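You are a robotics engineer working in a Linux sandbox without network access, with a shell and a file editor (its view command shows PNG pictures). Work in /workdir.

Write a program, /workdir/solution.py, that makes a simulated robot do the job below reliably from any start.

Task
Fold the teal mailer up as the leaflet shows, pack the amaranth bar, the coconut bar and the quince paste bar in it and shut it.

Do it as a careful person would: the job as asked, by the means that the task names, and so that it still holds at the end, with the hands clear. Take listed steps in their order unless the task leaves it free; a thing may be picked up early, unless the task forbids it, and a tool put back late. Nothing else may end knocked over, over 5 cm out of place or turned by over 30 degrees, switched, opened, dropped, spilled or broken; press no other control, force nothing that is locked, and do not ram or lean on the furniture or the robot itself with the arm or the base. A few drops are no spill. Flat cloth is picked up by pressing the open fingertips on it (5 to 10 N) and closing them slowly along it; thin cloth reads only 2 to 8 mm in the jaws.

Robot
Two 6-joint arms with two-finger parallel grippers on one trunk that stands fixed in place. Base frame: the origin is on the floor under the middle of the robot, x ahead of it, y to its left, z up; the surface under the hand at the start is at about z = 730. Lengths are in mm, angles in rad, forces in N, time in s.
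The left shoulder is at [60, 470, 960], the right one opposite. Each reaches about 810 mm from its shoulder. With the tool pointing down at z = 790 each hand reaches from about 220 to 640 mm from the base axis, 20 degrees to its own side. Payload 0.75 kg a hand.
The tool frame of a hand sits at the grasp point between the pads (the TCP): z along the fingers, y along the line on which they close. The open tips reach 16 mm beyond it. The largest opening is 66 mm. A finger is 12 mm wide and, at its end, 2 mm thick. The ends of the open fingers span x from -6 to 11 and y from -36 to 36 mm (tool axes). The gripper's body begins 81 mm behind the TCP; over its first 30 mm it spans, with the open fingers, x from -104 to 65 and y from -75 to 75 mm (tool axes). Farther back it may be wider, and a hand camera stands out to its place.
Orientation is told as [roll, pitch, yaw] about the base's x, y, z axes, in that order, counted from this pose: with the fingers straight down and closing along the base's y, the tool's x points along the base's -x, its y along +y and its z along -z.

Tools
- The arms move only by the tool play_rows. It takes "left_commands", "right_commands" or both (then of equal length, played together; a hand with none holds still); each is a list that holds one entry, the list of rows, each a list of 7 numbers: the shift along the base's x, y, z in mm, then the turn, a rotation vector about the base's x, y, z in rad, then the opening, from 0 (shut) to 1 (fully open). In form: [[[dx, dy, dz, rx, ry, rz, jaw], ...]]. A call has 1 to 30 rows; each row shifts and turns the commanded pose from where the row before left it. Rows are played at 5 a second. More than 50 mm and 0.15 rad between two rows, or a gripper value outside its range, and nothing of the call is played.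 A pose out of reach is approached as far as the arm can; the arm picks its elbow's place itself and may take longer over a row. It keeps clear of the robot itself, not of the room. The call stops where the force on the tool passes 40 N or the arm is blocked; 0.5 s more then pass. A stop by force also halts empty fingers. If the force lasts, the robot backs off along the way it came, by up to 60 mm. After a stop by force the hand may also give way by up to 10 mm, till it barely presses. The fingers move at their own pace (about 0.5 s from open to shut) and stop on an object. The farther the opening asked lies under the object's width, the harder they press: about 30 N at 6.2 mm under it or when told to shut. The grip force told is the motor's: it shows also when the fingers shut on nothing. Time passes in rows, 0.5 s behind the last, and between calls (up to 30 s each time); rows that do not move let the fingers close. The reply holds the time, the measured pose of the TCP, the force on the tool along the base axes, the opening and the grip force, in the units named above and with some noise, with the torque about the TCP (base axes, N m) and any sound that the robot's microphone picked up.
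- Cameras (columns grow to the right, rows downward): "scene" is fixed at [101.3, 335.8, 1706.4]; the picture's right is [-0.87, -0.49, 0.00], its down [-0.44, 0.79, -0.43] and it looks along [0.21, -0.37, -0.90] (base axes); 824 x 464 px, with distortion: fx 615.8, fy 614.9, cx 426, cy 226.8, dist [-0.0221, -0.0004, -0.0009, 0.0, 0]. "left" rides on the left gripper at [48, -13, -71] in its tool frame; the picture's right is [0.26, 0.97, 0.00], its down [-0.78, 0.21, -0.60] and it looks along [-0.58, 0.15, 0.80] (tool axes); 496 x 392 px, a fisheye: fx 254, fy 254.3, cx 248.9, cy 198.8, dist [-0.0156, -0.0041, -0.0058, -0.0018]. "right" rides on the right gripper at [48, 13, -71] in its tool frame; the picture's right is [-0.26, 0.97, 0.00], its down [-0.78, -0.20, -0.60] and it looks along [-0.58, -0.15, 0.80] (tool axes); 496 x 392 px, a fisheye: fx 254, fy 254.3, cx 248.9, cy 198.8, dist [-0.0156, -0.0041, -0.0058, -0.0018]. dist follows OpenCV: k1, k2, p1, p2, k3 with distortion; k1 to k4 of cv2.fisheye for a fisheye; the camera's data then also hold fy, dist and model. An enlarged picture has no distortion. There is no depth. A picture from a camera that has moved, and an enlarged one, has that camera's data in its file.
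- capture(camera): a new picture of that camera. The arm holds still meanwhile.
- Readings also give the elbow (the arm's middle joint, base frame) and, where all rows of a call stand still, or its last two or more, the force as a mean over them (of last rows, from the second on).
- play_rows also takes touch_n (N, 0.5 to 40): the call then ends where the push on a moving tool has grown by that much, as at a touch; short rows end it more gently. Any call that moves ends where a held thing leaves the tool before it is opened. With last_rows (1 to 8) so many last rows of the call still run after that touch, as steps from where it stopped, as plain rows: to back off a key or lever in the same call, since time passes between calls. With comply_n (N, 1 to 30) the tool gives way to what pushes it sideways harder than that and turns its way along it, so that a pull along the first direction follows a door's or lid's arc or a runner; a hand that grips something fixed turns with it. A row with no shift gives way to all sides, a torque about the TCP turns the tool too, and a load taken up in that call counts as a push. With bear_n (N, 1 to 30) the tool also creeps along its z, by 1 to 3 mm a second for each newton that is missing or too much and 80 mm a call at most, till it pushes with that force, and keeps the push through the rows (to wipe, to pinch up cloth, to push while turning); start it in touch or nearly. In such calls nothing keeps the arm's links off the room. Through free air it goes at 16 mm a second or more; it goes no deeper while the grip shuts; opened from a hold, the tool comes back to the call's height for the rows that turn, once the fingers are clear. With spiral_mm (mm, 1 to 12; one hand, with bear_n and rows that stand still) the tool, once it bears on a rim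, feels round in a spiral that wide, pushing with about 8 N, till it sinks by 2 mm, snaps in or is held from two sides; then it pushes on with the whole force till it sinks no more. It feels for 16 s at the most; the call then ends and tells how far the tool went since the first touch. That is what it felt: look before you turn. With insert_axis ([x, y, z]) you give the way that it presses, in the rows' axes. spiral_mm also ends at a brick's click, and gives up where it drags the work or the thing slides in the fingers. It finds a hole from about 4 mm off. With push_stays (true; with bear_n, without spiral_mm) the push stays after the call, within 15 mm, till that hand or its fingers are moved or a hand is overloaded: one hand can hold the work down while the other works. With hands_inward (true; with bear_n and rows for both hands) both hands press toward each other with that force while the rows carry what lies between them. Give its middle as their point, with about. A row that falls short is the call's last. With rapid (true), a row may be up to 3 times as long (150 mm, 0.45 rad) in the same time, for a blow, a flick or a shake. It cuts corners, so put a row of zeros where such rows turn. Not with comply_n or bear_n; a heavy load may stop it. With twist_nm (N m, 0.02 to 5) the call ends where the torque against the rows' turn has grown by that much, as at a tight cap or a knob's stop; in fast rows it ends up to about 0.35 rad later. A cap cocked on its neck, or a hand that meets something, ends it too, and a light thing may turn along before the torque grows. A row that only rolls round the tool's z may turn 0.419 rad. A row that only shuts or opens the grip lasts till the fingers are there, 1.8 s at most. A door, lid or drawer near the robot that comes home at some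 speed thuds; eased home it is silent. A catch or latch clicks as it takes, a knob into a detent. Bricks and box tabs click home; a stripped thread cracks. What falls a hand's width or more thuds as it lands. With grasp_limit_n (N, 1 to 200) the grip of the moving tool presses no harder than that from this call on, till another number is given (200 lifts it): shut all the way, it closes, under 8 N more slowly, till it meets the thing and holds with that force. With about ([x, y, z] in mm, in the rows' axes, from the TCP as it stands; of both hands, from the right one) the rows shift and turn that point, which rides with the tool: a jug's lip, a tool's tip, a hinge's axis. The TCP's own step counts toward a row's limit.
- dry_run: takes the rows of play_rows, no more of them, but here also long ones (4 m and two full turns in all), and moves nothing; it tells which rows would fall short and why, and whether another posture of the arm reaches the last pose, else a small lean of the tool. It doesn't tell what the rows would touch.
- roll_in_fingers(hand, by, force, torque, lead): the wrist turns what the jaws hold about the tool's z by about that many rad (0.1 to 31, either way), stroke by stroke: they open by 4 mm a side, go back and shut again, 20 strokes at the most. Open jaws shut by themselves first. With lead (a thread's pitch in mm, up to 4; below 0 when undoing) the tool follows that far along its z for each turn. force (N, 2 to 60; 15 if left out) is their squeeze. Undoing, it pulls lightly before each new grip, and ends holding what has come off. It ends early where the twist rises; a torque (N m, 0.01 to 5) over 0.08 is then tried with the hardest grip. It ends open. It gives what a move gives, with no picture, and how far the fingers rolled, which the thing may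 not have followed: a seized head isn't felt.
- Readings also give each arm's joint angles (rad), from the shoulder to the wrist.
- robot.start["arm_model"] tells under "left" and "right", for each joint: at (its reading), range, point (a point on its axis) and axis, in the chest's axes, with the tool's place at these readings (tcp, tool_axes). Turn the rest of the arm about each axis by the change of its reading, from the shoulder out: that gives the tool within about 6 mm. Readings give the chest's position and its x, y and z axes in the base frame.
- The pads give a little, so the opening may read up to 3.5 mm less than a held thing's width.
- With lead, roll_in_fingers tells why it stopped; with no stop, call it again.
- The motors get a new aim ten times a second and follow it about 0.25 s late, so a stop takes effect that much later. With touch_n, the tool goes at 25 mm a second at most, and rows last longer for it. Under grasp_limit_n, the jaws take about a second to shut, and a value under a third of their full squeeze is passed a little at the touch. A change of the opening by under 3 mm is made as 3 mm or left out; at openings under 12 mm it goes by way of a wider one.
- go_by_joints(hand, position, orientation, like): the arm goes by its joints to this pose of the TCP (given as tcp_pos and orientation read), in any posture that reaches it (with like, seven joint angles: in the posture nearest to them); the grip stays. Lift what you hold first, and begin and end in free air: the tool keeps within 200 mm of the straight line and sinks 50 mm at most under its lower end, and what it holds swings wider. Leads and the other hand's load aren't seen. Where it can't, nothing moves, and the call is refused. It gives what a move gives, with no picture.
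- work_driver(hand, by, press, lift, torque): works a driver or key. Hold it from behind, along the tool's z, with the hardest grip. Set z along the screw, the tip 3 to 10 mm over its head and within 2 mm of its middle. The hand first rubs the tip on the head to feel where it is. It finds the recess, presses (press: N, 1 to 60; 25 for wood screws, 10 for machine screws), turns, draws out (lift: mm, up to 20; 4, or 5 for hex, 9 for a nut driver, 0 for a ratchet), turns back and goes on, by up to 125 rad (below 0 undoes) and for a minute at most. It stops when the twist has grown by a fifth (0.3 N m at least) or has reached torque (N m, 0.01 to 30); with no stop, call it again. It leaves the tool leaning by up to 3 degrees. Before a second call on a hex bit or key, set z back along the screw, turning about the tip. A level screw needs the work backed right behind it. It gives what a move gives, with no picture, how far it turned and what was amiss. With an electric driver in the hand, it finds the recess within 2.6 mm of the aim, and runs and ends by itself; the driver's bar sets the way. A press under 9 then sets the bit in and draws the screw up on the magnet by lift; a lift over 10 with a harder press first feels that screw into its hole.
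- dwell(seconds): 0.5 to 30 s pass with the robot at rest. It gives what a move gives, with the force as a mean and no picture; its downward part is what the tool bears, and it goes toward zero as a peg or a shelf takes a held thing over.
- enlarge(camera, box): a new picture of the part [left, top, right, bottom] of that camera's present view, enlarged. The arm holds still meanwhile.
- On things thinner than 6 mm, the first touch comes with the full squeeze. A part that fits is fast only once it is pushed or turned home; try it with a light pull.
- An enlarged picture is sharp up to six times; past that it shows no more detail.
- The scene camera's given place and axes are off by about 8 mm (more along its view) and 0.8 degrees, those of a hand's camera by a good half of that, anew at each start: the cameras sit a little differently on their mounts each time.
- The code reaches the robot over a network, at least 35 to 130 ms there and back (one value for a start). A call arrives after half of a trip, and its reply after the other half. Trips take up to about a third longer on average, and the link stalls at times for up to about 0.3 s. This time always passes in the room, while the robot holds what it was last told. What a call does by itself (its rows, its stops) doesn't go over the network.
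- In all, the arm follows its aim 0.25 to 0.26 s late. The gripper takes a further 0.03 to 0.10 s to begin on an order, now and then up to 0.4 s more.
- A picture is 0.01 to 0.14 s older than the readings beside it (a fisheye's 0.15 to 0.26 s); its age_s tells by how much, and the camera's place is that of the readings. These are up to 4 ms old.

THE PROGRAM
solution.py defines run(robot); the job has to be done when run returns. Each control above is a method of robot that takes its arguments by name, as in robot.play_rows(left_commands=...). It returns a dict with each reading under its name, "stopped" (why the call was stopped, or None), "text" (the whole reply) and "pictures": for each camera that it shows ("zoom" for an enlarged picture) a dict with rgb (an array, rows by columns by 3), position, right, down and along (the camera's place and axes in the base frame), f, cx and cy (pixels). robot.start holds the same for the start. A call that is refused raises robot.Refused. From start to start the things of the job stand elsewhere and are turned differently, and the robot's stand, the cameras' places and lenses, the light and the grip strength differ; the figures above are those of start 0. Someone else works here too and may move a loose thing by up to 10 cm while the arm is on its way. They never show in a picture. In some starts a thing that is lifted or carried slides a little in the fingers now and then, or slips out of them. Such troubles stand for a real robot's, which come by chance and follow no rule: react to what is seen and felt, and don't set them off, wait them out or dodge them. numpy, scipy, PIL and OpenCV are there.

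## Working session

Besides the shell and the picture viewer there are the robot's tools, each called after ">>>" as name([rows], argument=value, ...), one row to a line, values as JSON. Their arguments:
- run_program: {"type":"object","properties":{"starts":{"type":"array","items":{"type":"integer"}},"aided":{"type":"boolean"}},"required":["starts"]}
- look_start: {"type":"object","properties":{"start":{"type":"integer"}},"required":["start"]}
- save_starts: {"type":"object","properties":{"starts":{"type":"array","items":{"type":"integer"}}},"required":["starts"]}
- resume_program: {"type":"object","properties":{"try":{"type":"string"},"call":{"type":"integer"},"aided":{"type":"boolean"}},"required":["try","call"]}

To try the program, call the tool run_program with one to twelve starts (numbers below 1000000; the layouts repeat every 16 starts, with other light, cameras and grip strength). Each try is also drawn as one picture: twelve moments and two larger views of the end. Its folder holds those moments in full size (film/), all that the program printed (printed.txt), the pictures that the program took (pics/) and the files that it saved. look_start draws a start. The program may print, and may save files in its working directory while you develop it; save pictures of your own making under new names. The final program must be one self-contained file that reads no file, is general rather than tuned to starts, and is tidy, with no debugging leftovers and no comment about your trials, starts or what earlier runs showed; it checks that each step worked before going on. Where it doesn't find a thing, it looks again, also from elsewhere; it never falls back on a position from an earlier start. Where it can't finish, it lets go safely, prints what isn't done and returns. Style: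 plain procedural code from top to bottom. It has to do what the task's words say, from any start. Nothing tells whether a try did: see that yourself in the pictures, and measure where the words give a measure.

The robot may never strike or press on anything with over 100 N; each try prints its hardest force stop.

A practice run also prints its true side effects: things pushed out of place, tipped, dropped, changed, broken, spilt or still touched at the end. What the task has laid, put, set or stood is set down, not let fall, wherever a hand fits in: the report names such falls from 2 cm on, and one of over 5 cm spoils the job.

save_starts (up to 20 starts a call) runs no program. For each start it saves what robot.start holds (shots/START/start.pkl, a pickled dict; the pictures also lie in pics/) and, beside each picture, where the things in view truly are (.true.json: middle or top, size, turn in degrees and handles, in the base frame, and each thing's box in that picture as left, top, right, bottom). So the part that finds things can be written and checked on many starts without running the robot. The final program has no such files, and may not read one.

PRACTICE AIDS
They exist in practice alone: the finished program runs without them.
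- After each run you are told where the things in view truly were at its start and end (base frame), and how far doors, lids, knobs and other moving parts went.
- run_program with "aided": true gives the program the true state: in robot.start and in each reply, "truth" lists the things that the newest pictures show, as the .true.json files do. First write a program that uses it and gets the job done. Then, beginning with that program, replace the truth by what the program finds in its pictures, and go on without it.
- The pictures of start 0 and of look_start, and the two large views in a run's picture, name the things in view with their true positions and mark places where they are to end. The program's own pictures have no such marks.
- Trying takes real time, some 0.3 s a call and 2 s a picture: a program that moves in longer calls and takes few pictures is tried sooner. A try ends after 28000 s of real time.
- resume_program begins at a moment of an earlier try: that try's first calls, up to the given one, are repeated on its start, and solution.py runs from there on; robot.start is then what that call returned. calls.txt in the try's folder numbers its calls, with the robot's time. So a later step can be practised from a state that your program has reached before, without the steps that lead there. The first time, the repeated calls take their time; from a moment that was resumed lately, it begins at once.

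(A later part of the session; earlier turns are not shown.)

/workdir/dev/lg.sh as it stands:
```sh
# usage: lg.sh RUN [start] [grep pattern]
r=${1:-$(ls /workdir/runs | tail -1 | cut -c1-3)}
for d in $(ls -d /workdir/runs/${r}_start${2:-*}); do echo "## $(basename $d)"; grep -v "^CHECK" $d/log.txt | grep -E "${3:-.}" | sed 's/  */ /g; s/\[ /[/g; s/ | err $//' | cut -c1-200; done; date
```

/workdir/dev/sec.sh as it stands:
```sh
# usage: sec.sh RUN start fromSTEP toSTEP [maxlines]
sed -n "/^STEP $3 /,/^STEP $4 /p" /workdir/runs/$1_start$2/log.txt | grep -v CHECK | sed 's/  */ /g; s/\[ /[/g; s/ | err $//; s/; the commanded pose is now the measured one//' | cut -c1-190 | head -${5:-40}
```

```bash
cd /workdir; sh dev/lg.sh 081 '*' 'AMISS|END|FAILED|HALT|Trace|STALLED|NOT SEEN' | cut -c1-250
```

```text
## 081_start161
[624 t=1184] AMISS shut the lid | the lid does not stay forward | at ['shut_lid', 'tip_lid']
END [675 t=1301] (375,-34,-89,t0) back=90 RBear=90 lid=91 Rwing=98 Router=90 LBear=89 Rtop=81 Lwing=93 Louter=90 front=89 tuck=88 Rinner=98 RFear=89 LFear=89 Ltop=95 Linner=84
## 081_start162
[32 t=53] AMISS make room on the table | the amaranth bar has been moved | at ['clear_work_zone', 'move_bar', 'take_bar']
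END [663 t=1280] (375,-37,-90,t0) Router=90 Rtop=84 RFear=89 RBear=90 Rinner=95 front=89 back=91 Rwing=98 lid=91 Louter=90 LFear=89 Lwing=93 LBear=90 Linner=84 Ltop=95 tuck=88
## 081_start163
[192 t=377] AMISS raise the back | the right camera does not see the mailer as it should lie | at ['raise_back', 'bend_back', 'measure']
END [630 t=1309] (380,-39,-89,t0) Linner=84 LBear=90 Lwing=97 Ltop=95 Louter=90 LFear=89 front=89 lid=91 back=91 RFear=89 tuck=88 Router=90 RBear=90 Rinner=98 Rtop=82 Rwing=96
## 081_start167
END [614 t=1177] (376,-42,-90,t0) front=89 back=91 Louter=90 Router=90 LFear=89 LBear=90 RFear=89 RBear=90 Ltop=84 Rtop=82 lid=91 Rinner=98 Lwing=96 tuck=88 Linner=95 Rwing=97
## 081_start168
END [661 t=1234] (378,-32,-90,t0) Router=90 RFear=89 Rtop=81 front=89 RBear=90 back=91 Rinner=98 Linner=98 LFear=89 Ltop=81 Louter=90 Rwing=94 LBear=90 Lwing=94 lid=91 tuck=88
## 081_start169
[573 t=1080] AMISS pack the third bar | the quince paste bar is not in the fingers | at ['pack_bar', 'take_next_bar', 'move_bar']
END [690 t=1279] (376,-33,-90,t0) front=89 back=90 Louter=90 LFear=89 Router=90 RFear=89 LBear=89 Ltop=95 RBear=90 Rtop=82 Linner=84 Rinner=97 Rwing=95 Lwing=93 lid=91 tuck=88
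## 081_start170
[355 t=702] AMISS roll the left side over | a move was cut short (out of reach) | at ['roll_side', 'roll_in', 'set_jaw']
[573 t=1183] AMISS pack the second bar | the amaranth bar has been moved | at ['pack_bar', 'take_next_bar', 'take_bar']
[602 t=1230] AMISS pack the second bar | a move was cut short (stopped in row 2 (left hand): the held thing left the tool; the commanded pose is now the measured one) | at ['pack_bar', 'take_next_bar'
END [762 t=1498] (373,-34,-90,t0) RBear=90 back=90 Router=90 Rtop=87 Rwing=95 lid=91 Rinner=92 RFear=89 front=89 LBear=90 tuck=88 Lwing=93 LFear=89 Louter=90 Ltop=86 Linner=94
## 081_start174
[627 t=1194] AMISS shut the lid | something is in the way of the lid | at ['shut_lid']
[647 t=1245] AMISS shut the lid | a place is out of the right arm's reach | at ['shut_lid', 'travel', 'travel_both']
[666 t=1289] AMISS shut the lid | a place is out of the right arm's reach | at ['shut_lid', 'travel', 'travel_both']
[685 t=1335] AMISS shut the lid | a place is out of the right arm's reach | at ['shut_lid', 'travel', 'travel_both']
[704 t=1382] AMISS shut the lid | a place is out of the right arm's reach | at ['shut_lid', 'travel', 'travel_both']
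FAILED 22
## 081_start41
STALLED 34.3
END [686 t=1302] (378,-35,-89,t0) Router=90 front=89 RFear=89 back=91 Rtop=81 RBear=90 Rinner=98 Louter=90 Rwing=96 lid=91 LFear=89 Ltop=90 Linner=89 LBear=90 Lwing=93 tuck=88
## 081_start43
[607 t=1170] AMISS shut the lid | the right camera does not see the mailer as it should lie | at ['shut_lid', 'tip_lid', 'measure']
[622 t=1217] AMISS shut the lid | a move was cut short (out of reach) | at ['shut_lid', 'hold_front', 'grip_front']
[638 t=1257] AMISS shut the lid | a move was cut short (out of reach) | at ['shut_lid', 'hold_front', 'grip_front']
[654 t=1296] AMISS shut the lid | a move was cut short (out of reach) | at ['shut_lid', 'hold_front', 'grip_front']
[670 t=1334] AMISS shut the lid | a move was cut short (out of reach) | at ['shut_lid', 'hold_front', 'grip_front']
FAILED 22
## 081_start45
[32 t=52] AMISS make room on the table | the amaranth bar has been moved | at ['clear_work_zone', 'move_bar', 'take_bar']
END [697 t=1328] (370,-32,-89,t0) LFear=89 Linner=97 RFear=89 Ltop=82 front=89 Router=90 Louter=90 Rtop=84 Rinner=96 RBear=90 back=91 Rwing=97 lid=91 LBear=90 Lwing=91 tuck=88
## 081_start64
END [660 t=1261] (385,-30,-89,t0) back=90 Linner=91 LBear=90 Ltop=88 lid=91 RBear=90 Louter=90 Router=90 front=89 Lwing=92 Rwing=96 Rinner=99 Rtop=80 LFear=89 tuck=88 RFear=89
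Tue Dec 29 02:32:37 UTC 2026
```

```bash
cd /workdir; sh dev/sec.sh 081 43 22 23 40 | cut -c1-230; echo; sh dev/sec.sh 081 174 22 23 40 | cut -c1-230; echo;  sh dev/sec.sh 081 161 22 23 40 | cut -c1-230
```

```text
STEP 22 shut the lid
[595 t=1150] look l 113 0.95 [3 -1 1] (384,-31,-90,t0)
[599 t=1155] holding Linner=84 Ltop=95 (384,-31,-90,t2) tip [-75 3 64] miss [0 0 -1] F [6 4 18] w 46.9
[601 t=1158] look r 116 0.96 [4 2 -3] (384,-30,-90,t1) | err Linner=14 Ltop=-14
[604 t=1167] tipped back=90 lid=2 Lwing=101 (345,-4,-120,t0) tip [43 -12 83] miss [3 5 -1] F [2 4 2] w 0.0
[607 t=1170] look r 27 0.2 [4 0 0] (345,-4,-120,t0) lid=-12 Lwing=94 | err back=10 lid=59 Linner=14 Ltop=-14
[607 t=1170] look r 23 0.14 [58 -3 20] (345,-4,-120,t0) | err back=7 lid=51 Linner=14 Ltop=-14
[607 t=1170] look r 12 0.09 [23 -9 0] (345,-4,-120,t0) | err back=35 lid=41 Linner=14 front=-6 Ltop=-14
[607 t=1170] AMISS shut the lid | the right camera does not see the mailer as it should lie | at ['shut_lid', 'tip_lid', 'measure']
[621 t=1215] look r 41 0.63 [3 1 0] (345,-1,-119,t0) | err back=-25 lid=41 Linner=14 Ltop=-14 tuck=-17
[621 t=1215] look r 72 0.69 [4 1 0] (345,-1,-119,t0) | err back=-25 lid=41 Linner=14 Ltop=-14 tuck=-17
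[621 t=1215] look r 37 0.65 [3 2 1] (345,-1,-119,t0) | err back=-24 lid=34 Linner=14 Ltop=-14 tuck=-17
[622 t=1217] AMISS shut the lid | a move was cut short (out of reach) | at ['shut_lid', 'hold_front', 'grip_front']
[637 t=1255] look r 70 0.67 [3 1 0] (345,-1,-119,t0) | err back=-25 lid=39 Linner=14 Ltop=-14 tuck=-16
[637 t=1255] look r 71 0.66 [3 1 0] (345,-1,-119,t0) | err back=-25 lid=40 Linner=14 Ltop=-14 tuck=-16
[637 t=1255] look r 8 0.08 [3 3 2] (345,-1,-119,t0) | err back=23 Rwing=-24 lid=37 Linner=14 Ltop=-14 tuck=-16
[638 t=1257] AMISS shut the lid | a move was cut short (out of reach) | at ['shut_lid', 'hold_front', 'grip_front']
[653 t=1294] look r 71 0.7 [4 1 0] (345,-1,-119,t0) | err back=-25 lid=39 Linner=14 Ltop=-14 tuck=-15
[653 t=1294] look r 77 0.75 [4 1 1] (345,-1,-119,t0) | err back=-25 lid=39 Linner=14 Ltop=-14 tuck=-15
[653 t=1294] look r 28 0.62 [2 0 0] (345,-1,-119,t0) | err Rwing=21 lid=44 Linner=14 Ltop=-14 tuck=-21
[654 t=1296] AMISS shut the lid | a move was cut short (out of reach) | at ['shut_lid', 'hold_front', 'grip_front']
[669 t=1333] look r 77 0.75 [3 2 0] (345,-1,-119,t0) | err back=-24 lid=38 Linner=14 Ltop=-14 tuck=-15
[670 t=1334] AMISS shut the lid | a move was cut short (out of reach) | at ['shut_lid', 'hold_front', 'grip_front']
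FAILED 22

STEP 22 shut the lid
[601 t=1153] look l 117 0.94 [2 2 1] (374,-29,-88,t0)
[605 t=1158] holding Ltop=95 Linner=84 (374,-27,-88,t1) tip [-75 6 64] miss [0 0 -1] F [3 0 21] w 45.1
[607 t=1160] look r 112 0.98 [6 2 -2] (374,-27,-88,t1) | err Ltop=-14 Linner=14
[610 t=1169] tipped lid=54 Lwing=143 (374,-26,-88,t0) tip [39 -3 103] miss [-1 14 18] F [2 7 14] w 0.0
[613 t=1173] look r 137 0.94 [0 0 1] (374,-26,-88,t0) back=90 lid=16 Lwing=108 | err Ltop=-14 Linner=14 Lwing=-13
[616 t=1179] look r 134 0.96 [-1 1 1] (374,-26,-88,t0) | err Ltop=-14 Linner=14 Lwing=-13
[619 t=1184] lid, lag [0. -1. -0.] lid=27 Lwing=112 tuck=94 (374,-26,-88,t0) tip [10 5 129] miss [0 1 0] F [-5 7 -1] w 43.4
[621 t=1188] lid, lag [0. -0. -2.] lid=36 Lwing=117 tuck=105 (374,-26,-88,t0) tip [10 -4 119] miss [0 1 2] F [-5 6 0] w 37.7
[623 t=1190] lid, lag [2. -0. -5.] lid=43 Lwing=123 tuck=114 (374,-26,-88,t0) tip [8 -10 111] miss [-2 1 7] F [-3 3 2] w 33.8
[625 t=1192] lid, lag [2. -1. -5.] lid=52 Lwing=136 tuck=116 (374,-26,-88,t0) tip [8 -16 100] miss [-4 2 9] F [-4 3 2] w 33.6
[627 t=1194] lid, lag [3. -5. -8.] lid=55 Lwing=141 tuck=120 (374,-26,-88,t0) tip [7 -16 94] miss [-6 6 13] F [1 0 13] w 34.1
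[627 t=1194] AMISS shut the lid | something is in the way of the lid | at ['shut_lid']
[643 t=1236] look l 79 0.81 [-2 0 0] (361,-28,-89,t0) lid=20 Lwing=94 tuck=77 | err Ltop=-14 Linner=14 tuck=-102
[646 t=1240] holding Ltop=95 (361,-28,-89,t0) tip [-79 2 65] miss [0 -2 0] F [5 3 21] w 45.1
[647 t=1245] AMISS shut the lid | a place is out of the right arm's reach | at ['shut_lid', 'travel', 'travel_both']
[661 t=1280] look l 97 0.7 [-2 1 1] (361,-28,-89,t0) | err Ltop=-14 Linner=14 tuck=-102
[661 t=1280] look l 86 0.83 [-1 1 1] (361,-28,-89,t0) | err Ltop=-14 Linner=14 tuck=-102
[665 t=1285] holding Ltop=95 (361,-28,-89,t0) tip [-80 3 66] miss [-1 -1 1] F [2 0 22] w 45.1
[666 t=1289] AMISS shut the lid | a place is out of the right arm's reach | at ['shut_lid', 'travel', 'travel_both']
[680 t=1325] look l 77 0.9 [-1 0 1] (361,-28,-89,t0) | err Ltop=-14 Linner=14 tuck=-102
[684 t=1330] holding Ltop=95 (361,-28,-89,t0) tip [-79 3 65] miss [-1 -1 1] F [2 2 20] w 45.1
[685 t=1335] AMISS shut the lid | a place is out of the right arm's reach | at ['shut_lid', 'travel', 'travel_both']
[699 t=1372] look l 82 0.82 [-2 0 1] (361,-28,-89,t0) | err Ltop=-14 Linner=14 tuck=-102
[703 t=1377] holding Ltop=95 (361,-28,-89,t0) tip [-78 3 66] miss [1 -1 1] F [2 1 20] w 45.1
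[704 t=1382] AMISS shut the lid | a place is out of the right arm's reach | at ['shut_lid', 'travel', 'travel_both']
FAILED 22

STEP 22 shut the lid
[612 t=1165] look l 123 0.96 [2 1 1] (377,-36,-90,t0)
[616 t=1169] holding Ltop=95 Linner=84 (377,-36,-90,t1) tip [-75 5 64] miss [0 0 -1] F [5 4 18] w 45.0
[618 t=1172] look r 112 0.99 [4 1 -2] (377,-36,-90,t1) | err Ltop=-14 Linner=14
[621 t=1181] tipped lid=57 Lwing=147 (376,-35,-90,t0) tip [40 -5 98] miss [0 13 14] F [2 6 12] w 0.0
[624 t=1184] look r 167 0.83 [0 1 0] (376,-35,-90,t0) back=91 lid=18 Lwing=106 | err Lwing=-10 Ltop=-14 Linner=14
[624 t=1184] AMISS shut the lid | the lid does not stay forward | at ['shut_lid', 'tip_lid']
[637 t=1224] look l 84 0.91 [0 -1 1] (375,-33,-89,t0) lid=16 Lwing=94 | err Ltop=-14 Linner=14
[641 t=1228] holding Ltop=95 (375,-34,-89,t0) tip [-77 2 64] miss [0 -1 0] F [3 2 20] w 45.0
[644 t=1233] look r 126 0.95 [1 1 -1] (375,-34,-89,t0) | err Ltop=-14 Linner=14
[647 t=1238] lid, lag [0. 1. 1.] lid=30 tuck=88 (375,-34,-89,t0) tip [10 1 127] miss [0 -1 -1] F [-3 6 1] w 44.5
[649 t=1241] lid, lag [-0. 2. 0.] lid=40 tuck=101 (375,-34,-89,t0) tip [10 -9 116] miss [0 -2 0] F [-4 3 1] w 38.8
[651 t=1244] lid, lag [1. 2. -1.] lid=48 tuck=112 (375,-34,-89,t0) tip [9 -15 105] miss [-1 -4 1] F [-4 3 1] w 33.5
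[653 t=1246] lid, lag [1. -0. -2.] lid=54 tuck=116 (375,-34,-89,t0) tip [9 -19 95] miss [-2 -2 3] F [-4 2 0] w 33.5
[655 t=1248] lid, lag [1. -0. 2.] lid=65 tuck=116 (376,-34,-89,t0) tip [9 -23 82] miss [-2 -3 0] F [-2 0 5] w 34.0
[657 t=1249] lid, lag [-2. 0. 1.] lid=71 tuck=114 (376,-34,-89,t0) tip [12 -27 73] miss [0 -3 0] F [-1 0 3] w 34.0
[659 t=1252] lid, lag [0. -8. -3.] lid=69 tuck=104 (376,-34,-89,t0) tip [10 -33 75] miss [-1 5 3] F [6 -1 2] w 58.8
[661 t=1253] lid, lag [-2. -0. 2.] lid=83 tuck=96 (375,-34,-89,t0) tip [12 -43 61] miss [1 2 0] F [-1 2 3] w 58.5
[663 t=1254] lid, lag [-2. 0. -0.] lid=88 tuck=91 (375,-34,-89,t0) tip [12 -44 55] miss [2 2 1] F [-1 2 6] w 58.5
[665 t=1256] down lid=91 tuck=88 (375,-34,-89,t0) tip [13 -46 52] miss [3 0 -2] F [-6 5 10] w 59.2
[666 t=1256] holding Ltop=95 (375,-34,-89,t0) tip [-78 2 64] miss [-2 -1 0] F [2 0 20] w 45.0
[669 t=1260] left Ltop=95 (375,-34,-89,t0) tip [-149 -11 127] miss [1 -1 2] F [3 3 -3] w 45.0
[674 t=1294] look r 260 0.97 [-2 -1 1] (375,-34,-89,t0) | err Rwing=-12 Ltop=-14 Linner=14
END [675 t=1301] (375,-34,-89,t0) back=90 RBear=90 lid=91 Rwing=98 Router=90 LBear=89 Rtop=81 Lwing=93 Louter=90 front=89 tuck=88 Rinner=98 RFear=89 LFear=89 Ltop=95 Linner=84
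```

```bash
cd /workdir; for s in 41 43 45 64 161 162 163 167 168 169 170 174; do echo "# $s"; sh dev/sec.sh 081 $s 22 23 7 | grep -E 'look l|holding|tipped' | head -3 | cut -c1-170; done; grep -n -A14 'def press_wall' /tmp/src_074/h_lid.py /tmp/src_074/g_sides.py; grep -n -A12 'def shut_lid' /tmp/src_074/h_lid.py
```

```text
# 41
[640 t=1207] look l 124 0.99 [1 2 2] (379,-35,-89,t0)
[644 t=1212] holding Louter=90 Ltop=90 Linner=89 (379,-35,-89,t0) tip [-77 5 65] miss [-1 -1 0] F [2 4 22] w 46.4
[649 t=1224] tipped lid=71 (379,-35,-89,t0) tip [40 -16 84] miss [0 3 0] F [-1 3 3] w 0.0
# 43
[595 t=1150] look l 113 0.95 [3 -1 1] (384,-31,-90,t0)
[599 t=1155] holding Linner=84 Ltop=95 (384,-31,-90,t2) tip [-75 3 64] miss [0 0 -1] F [6 4 18] w 46.9
[604 t=1167] tipped back=90 lid=2 Lwing=101 (345,-4,-120,t0) tip [43 -12 83] miss [3 5 -1] F [2 4 2] w 0.0
# 45
[651 t=1236] look l 130 0.95 [2 1 0] (371,-31,-89,t0)
[655 t=1240] holding Ltop=82 (371,-31,-89,t0) tip [-78 6 65] miss [-4 1 1] F [-2 0 20] w 45.3
[660 t=1252] tipped lid=69 (371,-31,-89,t0) tip [41 -15 86] miss [1 2 2] F [0 3 3] w 0.0
# 64
[614 t=1169] look l 101 0.94 [0 1 1] (386,-31,-89,t0)
[618 t=1173] holding Linner=92 Ltop=88 Louter=90 (386,-31,-89,t0) tip [-77 6 66] miss [0 1 1] F [0 2 22] w 45.2
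[623 t=1185] tipped lid=70 (386,-31,-89,t0) tip [40 -15 86] miss [0 3 2] F [0 2 4] w 0.0
# 161
[612 t=1165] look l 123 0.96 [2 1 1] (377,-36,-90,t0)
[616 t=1169] holding Ltop=95 Linner=84 (377,-36,-90,t1) tip [-75 5 64] miss [0 0 -1] F [5 4 18] w 45.0
[621 t=1181] tipped lid=57 Lwing=147 (376,-35,-90,t0) tip [40 -5 98] miss [0 13 14] F [2 6 12] w 0.0
# 162
[618 t=1186] look l 114 0.95 [0 3 1] (376,-38,-89,t0)
[621 t=1190] holding Linner=84 Ltop=95 (376,-38,-89,t0) tip [-76 5 65] miss [1 -2 0] F [3 3 20] w 46.9
[626 t=1202] tipped lid=70 (376,-38,-90,t0) tip [39 -14 86] miss [-1 3 2] F [-1 2 3] w 0.0
# 163
[584 t=1213] look l 127 0.97 [1 6 3] (380,-39,-89,t0)
[588 t=1218] holding Linner=85 Ltop=94 (380,-39,-89,t0) tip [-77 10 67] miss [-1 0 2] F [1 2 19] w 47.6
[593 t=1230] tipped lid=68 (380,-39,-89,t0) tip [39 -15 88] miss [-1 3 3] F [1 3 3] w 0.0
# 167
[568 t=1084] look l 125 0.98 [1 3 1] (376,-42,-90,t0)
[572 t=1088] holding Ltop=84 (376,-42,-90,t0) tip [-78 8 66] miss [-2 1 1] F [3 3 21] w 47.7
[577 t=1100] tipped lid=71 (376,-42,-90,t0) tip [41 -15 85] miss [1 3 1] F [0 3 4] w 0.0
# 168
[615 t=1143] look l 119 0.98 [1 0 2] (378,-31,-90,t0)
[619 t=1148] holding Linner=98 Ltop=81 (378,-31,-90,t0) tip [-79 5 65] miss [-3 1 1] F [-1 1 21] w 45.2
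[624 t=1159] tipped lid=69 (378,-31,-90,t0) tip [40 -16 87] miss [0 1 3] F [1 3 3] w 0.0
# 169
[645 t=1188] look l 123 0.95 [1 2 2] (376,-33,-90,t0)
[648 t=1192] holding Ltop=95 Linner=84 (376,-33,-90,t0) tip [-77 8 65] miss [-1 2 1] F [4 3 22] w 46.7
[653 t=1204] tipped lid=69 (376,-33,-90,t0) tip [40 -14 86] miss [0 4 2] F [0 3 3] w 0.0
# 170
[716 t=1404] look l 113 0.95 [0 0 -1] (374,-34,-89,t0) | err Rtop=-6 Rinner=6
[720 t=1409] holding Ltop=86 (374,-34,-89,t0) tip [-78 3 65] miss [-1 -1 1] F [1 0 21] w 45.3
[725 t=1421] tipped lid=72 (374,-34,-89,t0) tip [41 -16 84] miss [1 1 -1] F [0 4 2] w 0.0
# 174
[601 t=1153] look l 117 0.94 [2 2 1] (374,-29,-88,t0)
[605 t=1158] holding Ltop=95 Linner=84 (374,-27,-88,t1) tip [-75 6 64] miss [0 0 -1] F [3 0 21] w 45.1
[610 t=1169] tipped lid=54 Lwing=143 (374,-26,-88,t0) tip [39 -3 103] miss [-1 14 18] F [2 7 14] w 0.0
/tmp/src_074/g_sides.py:263:def press_wall(hand, lean, force):
/tmp/src_074/g_sides.py-264-    """Press the shut fingers, leant outward, on the top of this hand's side wall."""
/tmp/src_074/g_sides.py-265-    turn = tool(hand, lean, 0, -90)
/tmp/src_074/g_sides.py-266-    travel(hand, at(*own(hand, 175, -20, 130)), turn, 0)
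/tmp/src_074/g_sides.py-267-    travel(hand, at(*own(hand, 125, 10, 110)), turn)
/tmp/src_074/g_sides.py-268-    look(hand)
/tmp/src_074/g_sides.py-269-    place_tip(hand, at(*own(hand, 81, 10, 68)))
/tmp/src_074/g_sides.py-270-    if touch_down(hand, at(*own(hand, 80, 10, 61)), force) < box.centre[2] + 46:
/tmp/src_074/g_sides.py-271-        raise Amiss(f'the {hand} wall does not bear the fingers')
102:def shut_lid():
103-    """Lead the lid down between the open fingers and keep it down till its crease has eased."""
104-    if not lies_at(PACK_PLACE, 16, 6):
105-        hold_front(RIGHT, PACK_PLACE)
106-        let_go_front()
107-    press_wall(LEFT, 68, 14)                    # the finger lies flat on the wall: its end could catch in the card
108-    shot(LEFT, 'holding', ['left top'])  #D
109-    if box.angles['lid'] < 14:
110-        tip_lid()
111-    tip, turn, jaw = closing_poses()[0]
112-    travel(RIGHT, at(130, 10, 200), turn, jaw)
113-    travel(RIGHT, tip - 15 * turn[:, 2] + 38 * UP, turn)
114-    measure(RIGHT, 'lid', 0, 90, 3)
```

```bash
cd /workdir; python3 dev/pic.py 081_start174 3 496 595 601 605 607 610 613 2>&1 | tail -3; ls runs/081_start174/pics | tail -50 | tr '\n' ' '; cat dev/pic.py
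```

```text
(1488, 784)
662_right.json 662_right.png 665_right.json 665_right.png 668_right.json 668_right.png 671_right.json 671_right.png 674_right.json 674_right.png 676_right.json 676_right.png 678_right.json 678_right.png 680_right.json 680_right.png 682_right.json 682_right.png 694_scene.json 694_scene.png 695_zoom.json 695_zoom.png 699_left.json 699_left.png 702_left.json 702_left.png 712_scene.json 712_scene.png 713_zoom.json 713_zoom.png 717_left.json 717_left.png 721_left.json 721_left.png 731_scene.json 731_scene.png 732_zoom.json 732_zoom.png 736_left.json 736_left.png 740_left.json 740_left.png 750_scene.json 750_scene.png 751_zoom.json 751_zoom.png 755_left.json 755_left.png 759_left.json 759_left.png # usage: pic.py RUN cols width n n n ...   (my call numbers)
import sys,glob,pickle
from PIL import Image, ImageDraw
run=sorted(glob.glob(f'/workdir/runs/{sys.argv[1]}*'))[-1]; cols=int(sys.argv[2]); w=int(sys.argv[3])
R=pickle.load(open(run+'/rec.pkl','rb')); P=sorted(glob.glob(run+'/pics/*.png'),key=lambda f:int(f.split('/')[-1].split('_')[0])); P=P[len(P)-len(R):]
M={r['n']:p for r,p in zip(R,P)}
fs=[(n,M[n]) for n in map(int,sys.argv[4:])]
ims=[Image.open(f).convert('RGB') for _,f in fs]; ims=[i.resize((w,round(i.height*w/i.width)),Image.LANCZOS) for i in ims]
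h=max(i.height for i in ims); W=Image.new('RGB',(w*cols,h*((len(ims)+cols-1)//cols)))
for k,(i,(n,f)) in enumerate(zip(ims,fs)):
    ImageDraw.Draw(i).text((3,3),f'{n} '+f.split('/')[-1][:-4],fill=(255,0,0),font_size=14); W.paste(i,(k%cols*w,k//cols*h))
W.save('/tmp/a.png'); print(W.size)
```

View /tmp/a.png

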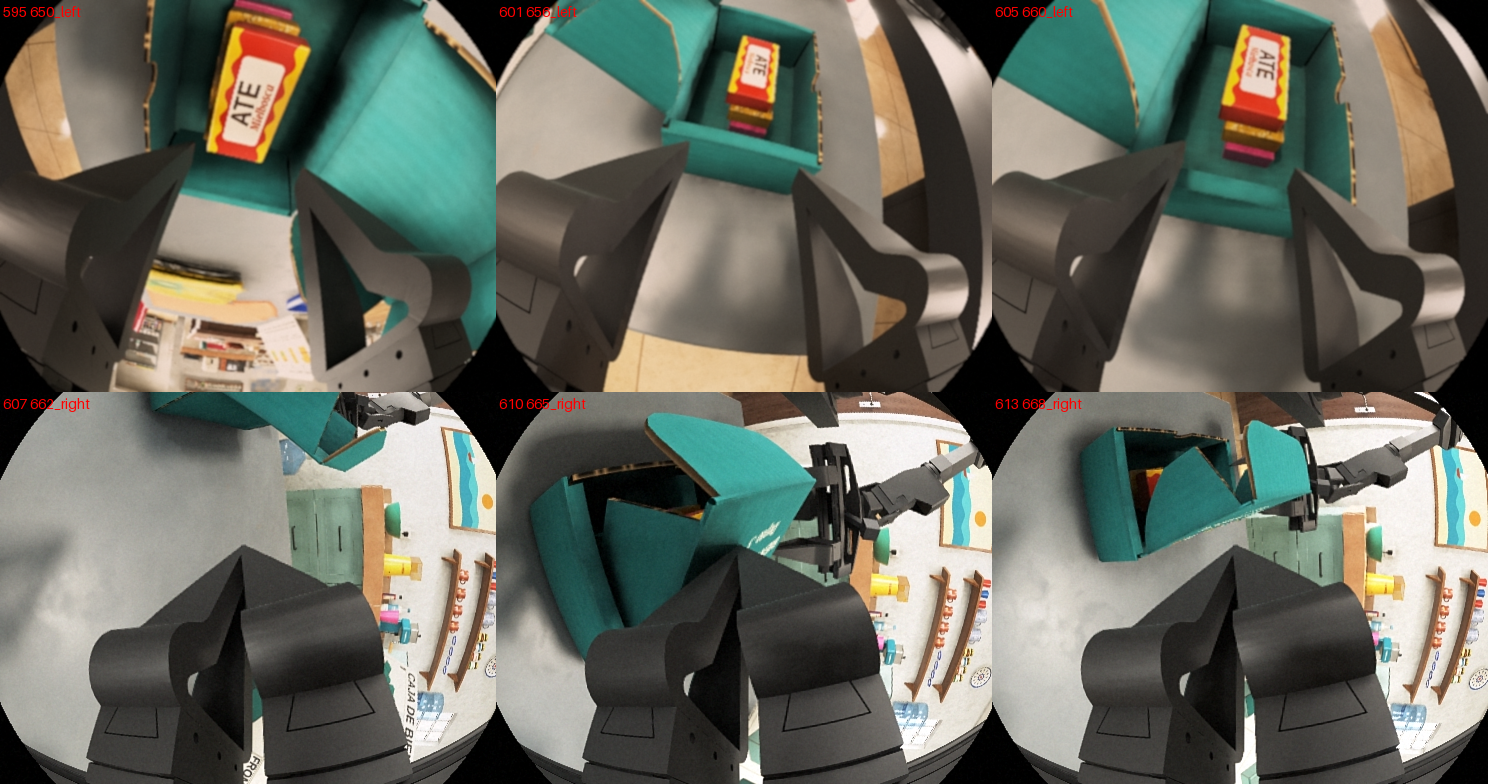

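```bash
cd /workdir; sh dev/sec.sh 081 170 20 22 70 | cut -c1-210; sh dev/sec.sh 081 170 12 13 60 | grep -B6 -A22 AMISS | cut -c1-210
```

```text
STEP 20 pack the second bar
[564 t=1168] look l 135 0.97 [1 0 1] (374,-34,-89,t0) | err Rtop=-6 Rinner=6
[571 t=1181] saw ama [543. 146. -1.] 0 1.21 true [537, 148, 738] 1 t0
[573 t=1183] close look ama 0.06 gap 13
[573 t=1183] AMISS pack the second bar | the amaranth bar has been moved | at ['pack_bar', 'take_next_bar', 'take_bar']
[585 t=1204] look l 136 0.96 [-1 0 1] (374,-34,-89,t0) | err Rtop=-6 Rinner=6
[592 t=1216] saw ama [479. 116. 1.] -1 1.27 true [474, 117, 738] 1 t0
[594 t=1218] close look ama 0.94 gap 13
[595 t=1220] beside [-0. 1. 4.]
[600 t=1226] ama gripped true [474, 117, 738] 1 t0 tip [479. 115. 734.] w 35.4 g 6.7 (374,-34,-89,t0) 
 TEXT 602 stopped in row 2 (left hand): the held thing left the tool
[602 t=1230] AMISS pack the second bar | a move was cut short (stopped in row 2 (left hand): the held thing left the tool) | at ['pack_bar', 'take_next_bar', 'move_bar']
[614 t=1250] look l 132 0.97 [0 1 1] (374,-34,-89,t0) | err Rtop=-6 Rinner=6
[614 t=1250] saw ama 0 true [475, 116, 738] 3 t0
[614 t=1250] saw coc [373. -39. 1.] 89 1.29 true [369, -39, 741] 91 t0
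[621 t=1263] saw ama [482. 114. -0.] 1 1.13 true [475, 116, 738] 3 t0
[623 t=1265] close look ama 0.97 gap 13
[624 t=1267] beside [1. -1. 4.]
[629 t=1272] ama gripped true [476, 113, 739] -1 t1 tip [485. 112. 739.] w 36.8 g 7.3 (374,-34,-89,t0) 
[634 t=1278] ama down true [468, 131, 738] 4 t1 tip [478. 130. 739.] w 36.4 g 6.2 (374,-34,-89,t0) 
[637 t=1282] ama left true [468, 131, 738] 4 t0 tip [478. 130. 825.] w 43.5 g 0.0 (374,-34,-89,t0) 
[643 t=1294] saw ama [474. 130. -1.] 2 1.11 true [468, 131, 738] 4 t0
[645 t=1297] close look ama 0.97 gap 13
[646 t=1299] beside [2. -0. 4.]
[650 t=1304] ama gripped true [468, 130, 738] 4 t0 tip [474. 130. 732.] w 34.0 g 6.2 (374,-34,-89,t0) 
[656 t=1315] ama down true [374, -42, 758] -89 t0 tip [378. -40. 752.] w 34.0 g 6.6 (374,-34,-89,t0) 
[659 t=1319] ama left true [374, -42, 757] -89 t0 tip [380. -40. 821.] w 43.9 g 0.0 (374,-34,-89,t0) 
[661 t=1320] look l 136 0.96 [-2 0 1] (374,-34,-89,t0) | err Rtop=-6 Rinner=6
[661 t=1320] saw ama [379. -46. 18.] 89 1.28 true [374, -42, 757] -89 t0
[661 t=1320] saw coc 0 true [369, -39, 741] 91 t0
STEP 21 pack the third bar
[665 t=1326] look l 133 0.96 [1 -1 1] (374,-34,-89,t0) | err Rtop=-6 Rinner=6
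[672 t=1336] saw qui [638. 77. -2.] 106 1.22 true [631, 82, 738] 107 t0
[674 t=1339] close look qui 1.0 gap 13
[675 t=1340] beside [-0. 0. 4.]
[679 t=1346] qui gripped true [629, 81, 738] 113 t0 tip [639. 73. 737.] w 33.3 g 2.4 (374,-34,-89,t0) 
[684 t=1352] qui down true [598, 126, 738] 152 t0 tip [611. 123. 736.] w 32.1 g 2.8 (374,-34,-89,t0) 
[687 t=1356] qui left true [598, 127, 738] 153 t0 tip [614. 126. 822.] w 44.1 g 0.1 (374,-34,-89,t0) 
[693 t=1366] saw qui [605. 124. -2.] 152 1.33 true [598, 127, 738] 153 t0
[695 t=1369] close look qui 1.0 gap 13
[696 t=1370] beside [-0. -2. 4.]
[701 t=1377] qui gripped true [598, 124, 738] 153 t0 tip [608. 121. 735.] w 30.4 g 3.3 (374,-34,-89,t0) 
[707 t=1388] qui down true [372, -39, 772] 91 t0 tip [377. -42. 771.] w 30.4 g 2.9 (374,-34,-89,t0) 
[710 t=1392] qui left true [372, -40, 773] 91 t0 tip [378. -41. 821.] w 44.4 g 0.0 (374,-34,-89,t0) 
[712 t=1393] look l 137 0.96 [-1 0 1] (374,-34,-89,t0) | err Rtop=-6 Rinner=6
[712 t=1393] saw qui [376. -39. 36.] 89 1.02 true [372, -40, 773] 91 t0
[712 t=1393] saw ama 0 true [374, -42, 757] -89 t0
STEP 22 shut the lid
[339 t=682] plunge LBear=92 Linner=69 (367,-58,-90,t0) tip [-71 -18 12] miss [0 0 -1] F [-6 -4 3] w 30.4
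 TEXT 340 stopped in row 6 (left hand): the held thing left the tool
[344 t=688] snapped front=86 LBear=89 Ltop=70 Linner=106 (365,-57,-89,t0) tip [-80 -21 13] miss [-3 1 -3] F [-1 1 -6] w 12.2
[349 t=694] pinch Ltop=76 (364,-57,-89,t0) tip [-82 -21 13] miss [-2 -1 -5] F [11 8 18] w 8.5
 TEXT 351 heard: click
[353 t=698] pinch back=87 Ltop=86 Linner=94 (363,-55,-89,t0) tip [-84 -23 11] miss [-4 -3 -7] F [20 7 22] w 8.5
[355 t=702] AMISS roll the left side over | a move was cut short (out of reach) | at ['roll_side', 'roll_in', 'set_jaw']
[373 t=756] look r 97 0.99 [-2 1 -1] (360,-55,-89,t0) back=88 lid=6 front=89 | err tuck=-35 LFear=-11 Ltop=-77 Linner=-84
[378 t=766] look l 86 0.52 [2 2 0] (361,-56,-90,t2) | err tuck=-35 LFear=-7
[378 t=766] look l 84 0.47 [3 3 6] (361,-56,-90,t2) | err tuck=-33 LFear=-7
[378 t=766] look l 116 0.66 [2 3 -3] (361,-56,-90,t2) | err RBear=7 back=-8 lid=14 LBear=-18 tuck=-6 LFear=-7 Ltop=-45 Linner=-48
[382 t=784] look l 69 0.66 [-4 -1 0] (361,-56,-90,t2) | err RBear=7 back=-6 lid=11 LBear=-16 tuck=-6 LFear=-6 Ltop=-45 Linner=-48
[382 t=784] look l 74 0.65 [-4 -1 0] (361,-56,-90,t2) | err RBear=7 lid=8 LBear=-15 tuck=-6 LFear=-6 Ltop=-47 Linner=-48
[382 t=784] look l 72 0.78 [-5 -2 4] (361,-56,-90,t2) | err RBear=7 LBear=-10 tuck=-6 LFear=-6 Ltop=-48 Linner=-50
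[386 t=789] pressed front=87 Lwing=-2 Louter=90 Ltop=86 (361,-58,-90,t0) tip [-81 2 67] miss [0 0 4] F [1 2 28] w 46.5
[391 t=807] look l 119 0.77 [2 -2 0] (361,-58,-90,t1) | err RBear=7 LBear=-7 LFear=-6 Ltop=-48 Linner=-50
STEP 13 lean the lid clear of the right side
```

```bash
cd /workdir; grep -n 'TEXT 35[2-6]' runs/081_start170/log.txt; sed -n 350,358p runs/081_start170/calls.txt | cut -c1-300; grep -h 'out of reach' runs/0[78]*/log.txt | cut -c1-220 | sort | uniq -c | sort -rn | head -20; grep -c . runs/081_start43/log.txt; grep 'TEXT 6[2-7]' runs/081_start43/log.txt | cut -c1-250
```

```text
350 695.6 s play_rows
351 696.9 s play_rows
352 698.5 s dwell
353 698.8 s capture
354 701.0 s play_rows
355 702.4 s play_rows
356 703.3 s go_by_joints
357 704.2 s go_by_joints
358 705.6 s play_rows
      1 [830 t=1594] AMISS shut the lid | a move was cut short (out of reach) | at ['shut_lid', 'hold_front', 'grip_front']
      1 [824 t=1594] AMISS shut the lid | a move was cut short (out of reach) | at ['shut_lid', 'hold_front', 'grip_front']
      1 [818 t=1570] AMISS shut the lid | a move was cut short (out of reach) | at ['shut_lid', 'hold_front', 'grip_front']
      1 [805 t=1542] AMISS shut the lid | a move was cut short (out of reach) | at ['shut_lid', 'hold_front', 'grip_front']
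      1 [791 t=1507] AMISS shut the lid | a move was cut short (out of reach) | at ['shut_lid', 'hold_front', 'grip_front']
      1 [717 t=1401] AMISS shut the lid | a move was cut short (out of reach) | at ['shut_lid', 'hold_front', 'grip_front']
      1 [706 t=1371] AMISS shut the lid | a move was cut short (out of reach) | at ['shut_lid', 'hold_front', 'grip_front']
      1 [696 t=1350] AMISS shut the lid | a move was cut short (out of reach) | at ['shut_lid', 'hold_front', 'grip_front']
      1 [695 t=1349] AMISS shut the lid | a move was cut short (out of reach) | at ['shut_lid', 'hold_front', 'grip_front']
      1 [685 t=1327] AMISS shut the lid | a move was cut short (out of reach) | at ['shut_lid', 'hold_front', 'grip_front']
      1 [682 t=1308] AMISS shut the lid | a move was cut short (out of reach) | at ['shut_lid', 'hold_front', 'grip_front']
      1 [677 t=1383] AMISS shut the lid | a move was cut short (out of reach) | at ['clear_hands', 'stand_by', 'travel']
      1 [673 t=1379] AMISS shut the lid | a move was cut short (out of reach) | at ['shut_lid', 'hold_front', 'grip_front']
      1 [673 t=1354] AMISS shut the lid | a move was cut short (out of reach) | at ['clear_hands', 'stand_by', 'travel']
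      1 [673 t=1304] AMISS shut the lid | a move was cut short (out of reach) | at ['shut_lid', 'hold_front', 'grip_front']
      1 [671 t=1286] AMISS shut the lid | a move was cut short (out of reach) | at ['shut_lid', 'hold_front', 'grip_front']
      1 [670 t=1334] AMISS shut the lid | a move was cut short (out of reach) | at ['shut_lid', 'hold_front', 'grip_front']
      1 [669 t=1350] AMISS shut the lid | a move was cut short (out of reach) | at ['shut_lid', 'hold_front', 'grip_front']
      1 [667 t=1298] AMISS shut the lid | a move was cut short (out of reach) | at ['shut_lid', 'hold_front', 'grip_front']
      1 [666 t=1320] AMISS shut the lid | a move was cut short (out of reach) | at ['shut_lid', 'hold_front', 'grip_front']
229
```

```bash
cd /workdir; sh dev/sec.sh 081 163 5 6 40 | cut -c1-200; sh dev/sec.sh 081 169 21 22 22 | cut -c1-200; grep -B3 -A4 STALLED runs/081_start41/log.txt | cut -c1-200
```

```text
STEP 5 raise the back
 drag l way [-23. 4.] lag [-6. 4. -0.] F [8. -4. 6.] spot [-178. 30.]
 drag r way [-25. 4.] lag [-6. -1. -0.] F [6. 1. 4.] spot [178. 30.]
[162 t=281] dragged 1 1.06 est (361,-49,-91) (358,-49,-91,t0) 
[164 t=286] look l 111 0.91 [1 2 2] (358,-49,-91,t0)
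[169 t=296] look r 128 0.92 [2 -4 -1] (358,-50,-91,t0)
[174 t=304] bent lid=8 back=94 (358,-50,-91,t0) tip [12 1 141] miss [1 -1 -2] F [-3 5 0] w 66.1
[179 t=316] look r 148 0.97 [0 0 1] (358,-50,-91,t0) lid=1 back=50
 TEXT 183 stopped in row 4 (right hand): the held thing left the tool
[187 t=331] bent lid=-2 back=34 (350,-52,-94,t0) tip [12 -70 64] miss [1 -5 -3] F [-1 1 1] w 0.0
[192 t=377] look r 12 0.17 [-1 1 0] (350,-51,-94,t0) | err lid=16 back=42 tuck=15
[192 t=377] look r 6 0.1 [-11 -1 12] (350,-51,-94,t0) | err lid=12 back=48
[192 t=377] look r 13 0.14 [5 0 0] (350,-51,-94,t0) | err front=-10 lid=7 back=46
[192 t=377] AMISS raise the back | the right camera does not see the mailer as it should lie | at ['raise_back', 'bend_back', 'measure']
 drag l way [4. 2.] lag [-3. -1. -1.] F [-8. 2. 15.] spot [-178. 30.]
 drag r way [27. 1.] lag [-1. -3. 0.] F [-10. -2. 14.] spot [178. 30.]
[212 t=425] dragged 1 1.06 est (367,-53,-90) (364,-53,-91,t0) 
[214 t=430] look l 105 0.92 [2 3 1] (364,-53,-91,t0) back=36 | err lid=5
[219 t=440] look r 133 0.95 [2 -5 -1] (365,-53,-91,t0)
[224 t=448] bent lid=5 back=95 (364,-53,-91,t0) tip [10 4 141] miss [-1 0 -3] F [-3 6 -2] w 66.1
[229 t=460] look r 160 0.96 [0 -1 1] (364,-53,-91,t0) lid=1 back=51
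 TEXT 232 stopped in row 1 (right hand): the held thing left the tool
[237 t=474] bent LBear=-5 lid=16 back=138 tuck=64 (341,-56,-100,t0) tip [12 -65 69] miss [0 1 1] F [0 3 4] w 0.0
[242 t=520] look r 21 0.35 [0 4 -3] (340,-56,-100,t0) LBear=-1 lid=5 back=85 | err lid=5
[242 t=520] look r 71 0.87 [-22 26 -5] (340,-56,-100,t0) | err tuck=7
STEP 6 fold the right back ear
STEP 21 pack the third bar
[558 t=1061] look l 133 0.94 [1 -1 1] (376,-33,-90,t0)
[565 t=1071] saw qui [647. 81. -2.] 117 1.27 true [642, 87, 738] 117 t0
[567 t=1073] close look qui 1.0 gap 13
[568 t=1075] beside [-1. -1. 3.]
[573 t=1080] qui gripped true [641, 86, 738] 127 t0 tip [649. 78. 736.] w 31.2 g 0.3 (376,-33,-90,t0) 
[573 t=1080] AMISS pack the third bar | the quince paste bar is not in the fingers | at ['pack_bar', 'take_next_bar', 'move_bar']
[580 t=1088] qui down true [643, 87, 739] 128 t3 tip [651. 80. 737.] w 30.4 g 5.4 (376,-33,-90,t0) 
[583 t=1092] qui left true [644, 87, 738] 128 t0 tip [653. 80. 822.] w 44.5 g 0.0 (376,-33,-90,t0) 
[593 t=1113] look l 130 0.94 [0 -1 1] (376,-33,-90,t0)
[593 t=1113] saw qui 0.0 true [644, 87, 738] 128 t0
[593 t=1113] saw coc [381. -47. 18.] 91 1.29 true [376, -42, 757] -89 t0
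[600 t=1124] saw qui [648. 83. -1.] 129 1.27 true [644, 87, 738] 128 t0
[602 t=1126] close look qui 1.0 gap 13
[603 t=1128] beside [1. 1. 6.]
[608 t=1134] qui gripped true [643, 87, 738] 128 t0 tip [650. 80. 736.] w 29.6 g 10.3 (376,-33,-90,t0) 
[613 t=1139] qui down true [603, 125, 739] 150 t2 tip [611. 118. 738.] w 30.4 g 5.7 (376,-33,-90,t0) 
[616 t=1143] qui left true [603, 125, 738] 150 t0 tip [612. 116. 820.] w 44.5 g 0.0 (376,-33,-90,t0) 
[622 t=1152] saw qui [608. 121. -0.] 150 1.34 true [603, 125, 738] 150 t0
[624 t=1154] close look qui 1.0 gap 13
[625 t=1156] beside [-1. -0. 4.]
[630 t=1162] qui gripped true [603, 123, 739] 150 t0 tip [610. 118. 735.] w 30.4 g 2.8 (376,-33,-90,t0) 
[54 t=83]  saw coc [424.  43.  -1.] 171 1.24 true [418, 49, 738] -9 t0
[56 t=86]   close look coc 1.0 gap 13
[57 t=88]   beside [-1. -0.  3.]
STALLED 34.3
[64 t=95]   coc gripped true [416, 49, 741] -5 t0 tip [424.  45. 739.] w 33.9 g 5.7 (394,-193,-84,t0) 
[69 t=102]   coc down true [643, 86, 756] -65 t1 tip [649.  79. 754.] w 33.9 g 5.1 (394,-193,-84,t0) 
[72 t=106]   coc left true [643, 85, 754] -65 t0 tip [648.  81. 819.] w 40.2 g 0.0 (394,-193,-84,t0) 
CHECKPOINT s2 after call 79 clock 119.2
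```

```bash
cd /workdir; for f in runs/07[1-4]*/log.txt runs/081*/log.txt; do awk -v f=$(basename $(dirname $f)) '/^STEP/{s=$2} /held thing left/ && /TEXT/{print s, f}' $f; done | sort -n | awk '{a[$1]=a[$1]" "$2; n[$1]++} END{for(k in a) print k, n[k], substr(a[k],1,200)}' | sort -n; python3 dev/pic.py 081_start163 3 496 169 174 179 187 229 237; S=17 python3 dev/dry.py 5 | cut -c1-200 | grep ' r '
```

```text
1 2  072_start110 072_start110
5 3  074_start8 081_start163 081_start163
12 56  071_start105 071_start156 071_start82 071_start83 071_start84 071_start86 071_start88 071_start90 071_start91 071_start93 071_start94 071_start95 072_start103 072_start105 072_start106 072_start110 0
15 51  071_start105 071_start156 071_start82 071_start83 071_start84 071_start86 071_start88 071_start93 071_start94 071_start95 072_start103 072_start105 072_start106 072_start110 072_start86 072_start90 0
20 1  081_start170
21 1  074_start45
(1488, 784)
5 r L1230 travel body (99, '') fing (33, 'front') hand 80 low 99 plat 66 q2 0.43 q5 0.68 q46 1.5
5 r L1231 travel body (85, 'rail/tuck') fing (12, 'tuck') hand 99 low 99 plat 99 q2 0.99 q5 1.00 q46 1.5
5 r L1234 bend_back>move body (85, 'rail/tuck') fing (20, 'tuck') hand 99 low 99 plat 99 q2 0.99 q5 1.06 q46 1.5
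5 r L1234 bend_back>place_tip>move body (12, 'rail/tuck') fing (8, 'tuck') hand 99 low 86 plat 99 q2 1.13 q5 0.96 q46 1.5
5 r L1234 bend_back>swing body (12, 'rail/tuck') fing (-9, 'tuck') hand 99 low 87 plat 99 q2 1.09 q5 0.73 q46 1.5
5 r L1234 bend_back>lift>move body (61, 'rail/tuck') fing (23, 'tuck') hand 99 low 99 plat 99 q2 0.81 q5 0.94 q46 1.4
5 r L1236 bend_back>move body (62, 'cube/tuck') fing (9, 'tuck') hand 99 low 99 plat 99 q2 0.74 q5 0.98 q46 1.4
5 r L1236 bend_back>place_tip>move body (20, 'rail/tuck') fing (1, 'tuck') hand 99 low 99 plat 99 q2 1.06 q5 1.00 q46 1.5
5 r L1236 bend_back>swing body (19, 'rail/tuck') fing (-12, 'tuck') hand 99 low 89 plat 38 q2 1.02 q5 0.56 q46 2.1
5 r L1236 bend_back>lift>move body (50, 'rail/tuck') fing (40, 'tuck') hand 99 low 99 plat 99 q2 0.60 q5 0.86 q46 1.5
5 r L1237 stand_aside body (90, 'cube/lid') fing (41, 'tuck') hand 99 low 99 plat 99 q2 0.50 q5 0.95 q46 1.3
```

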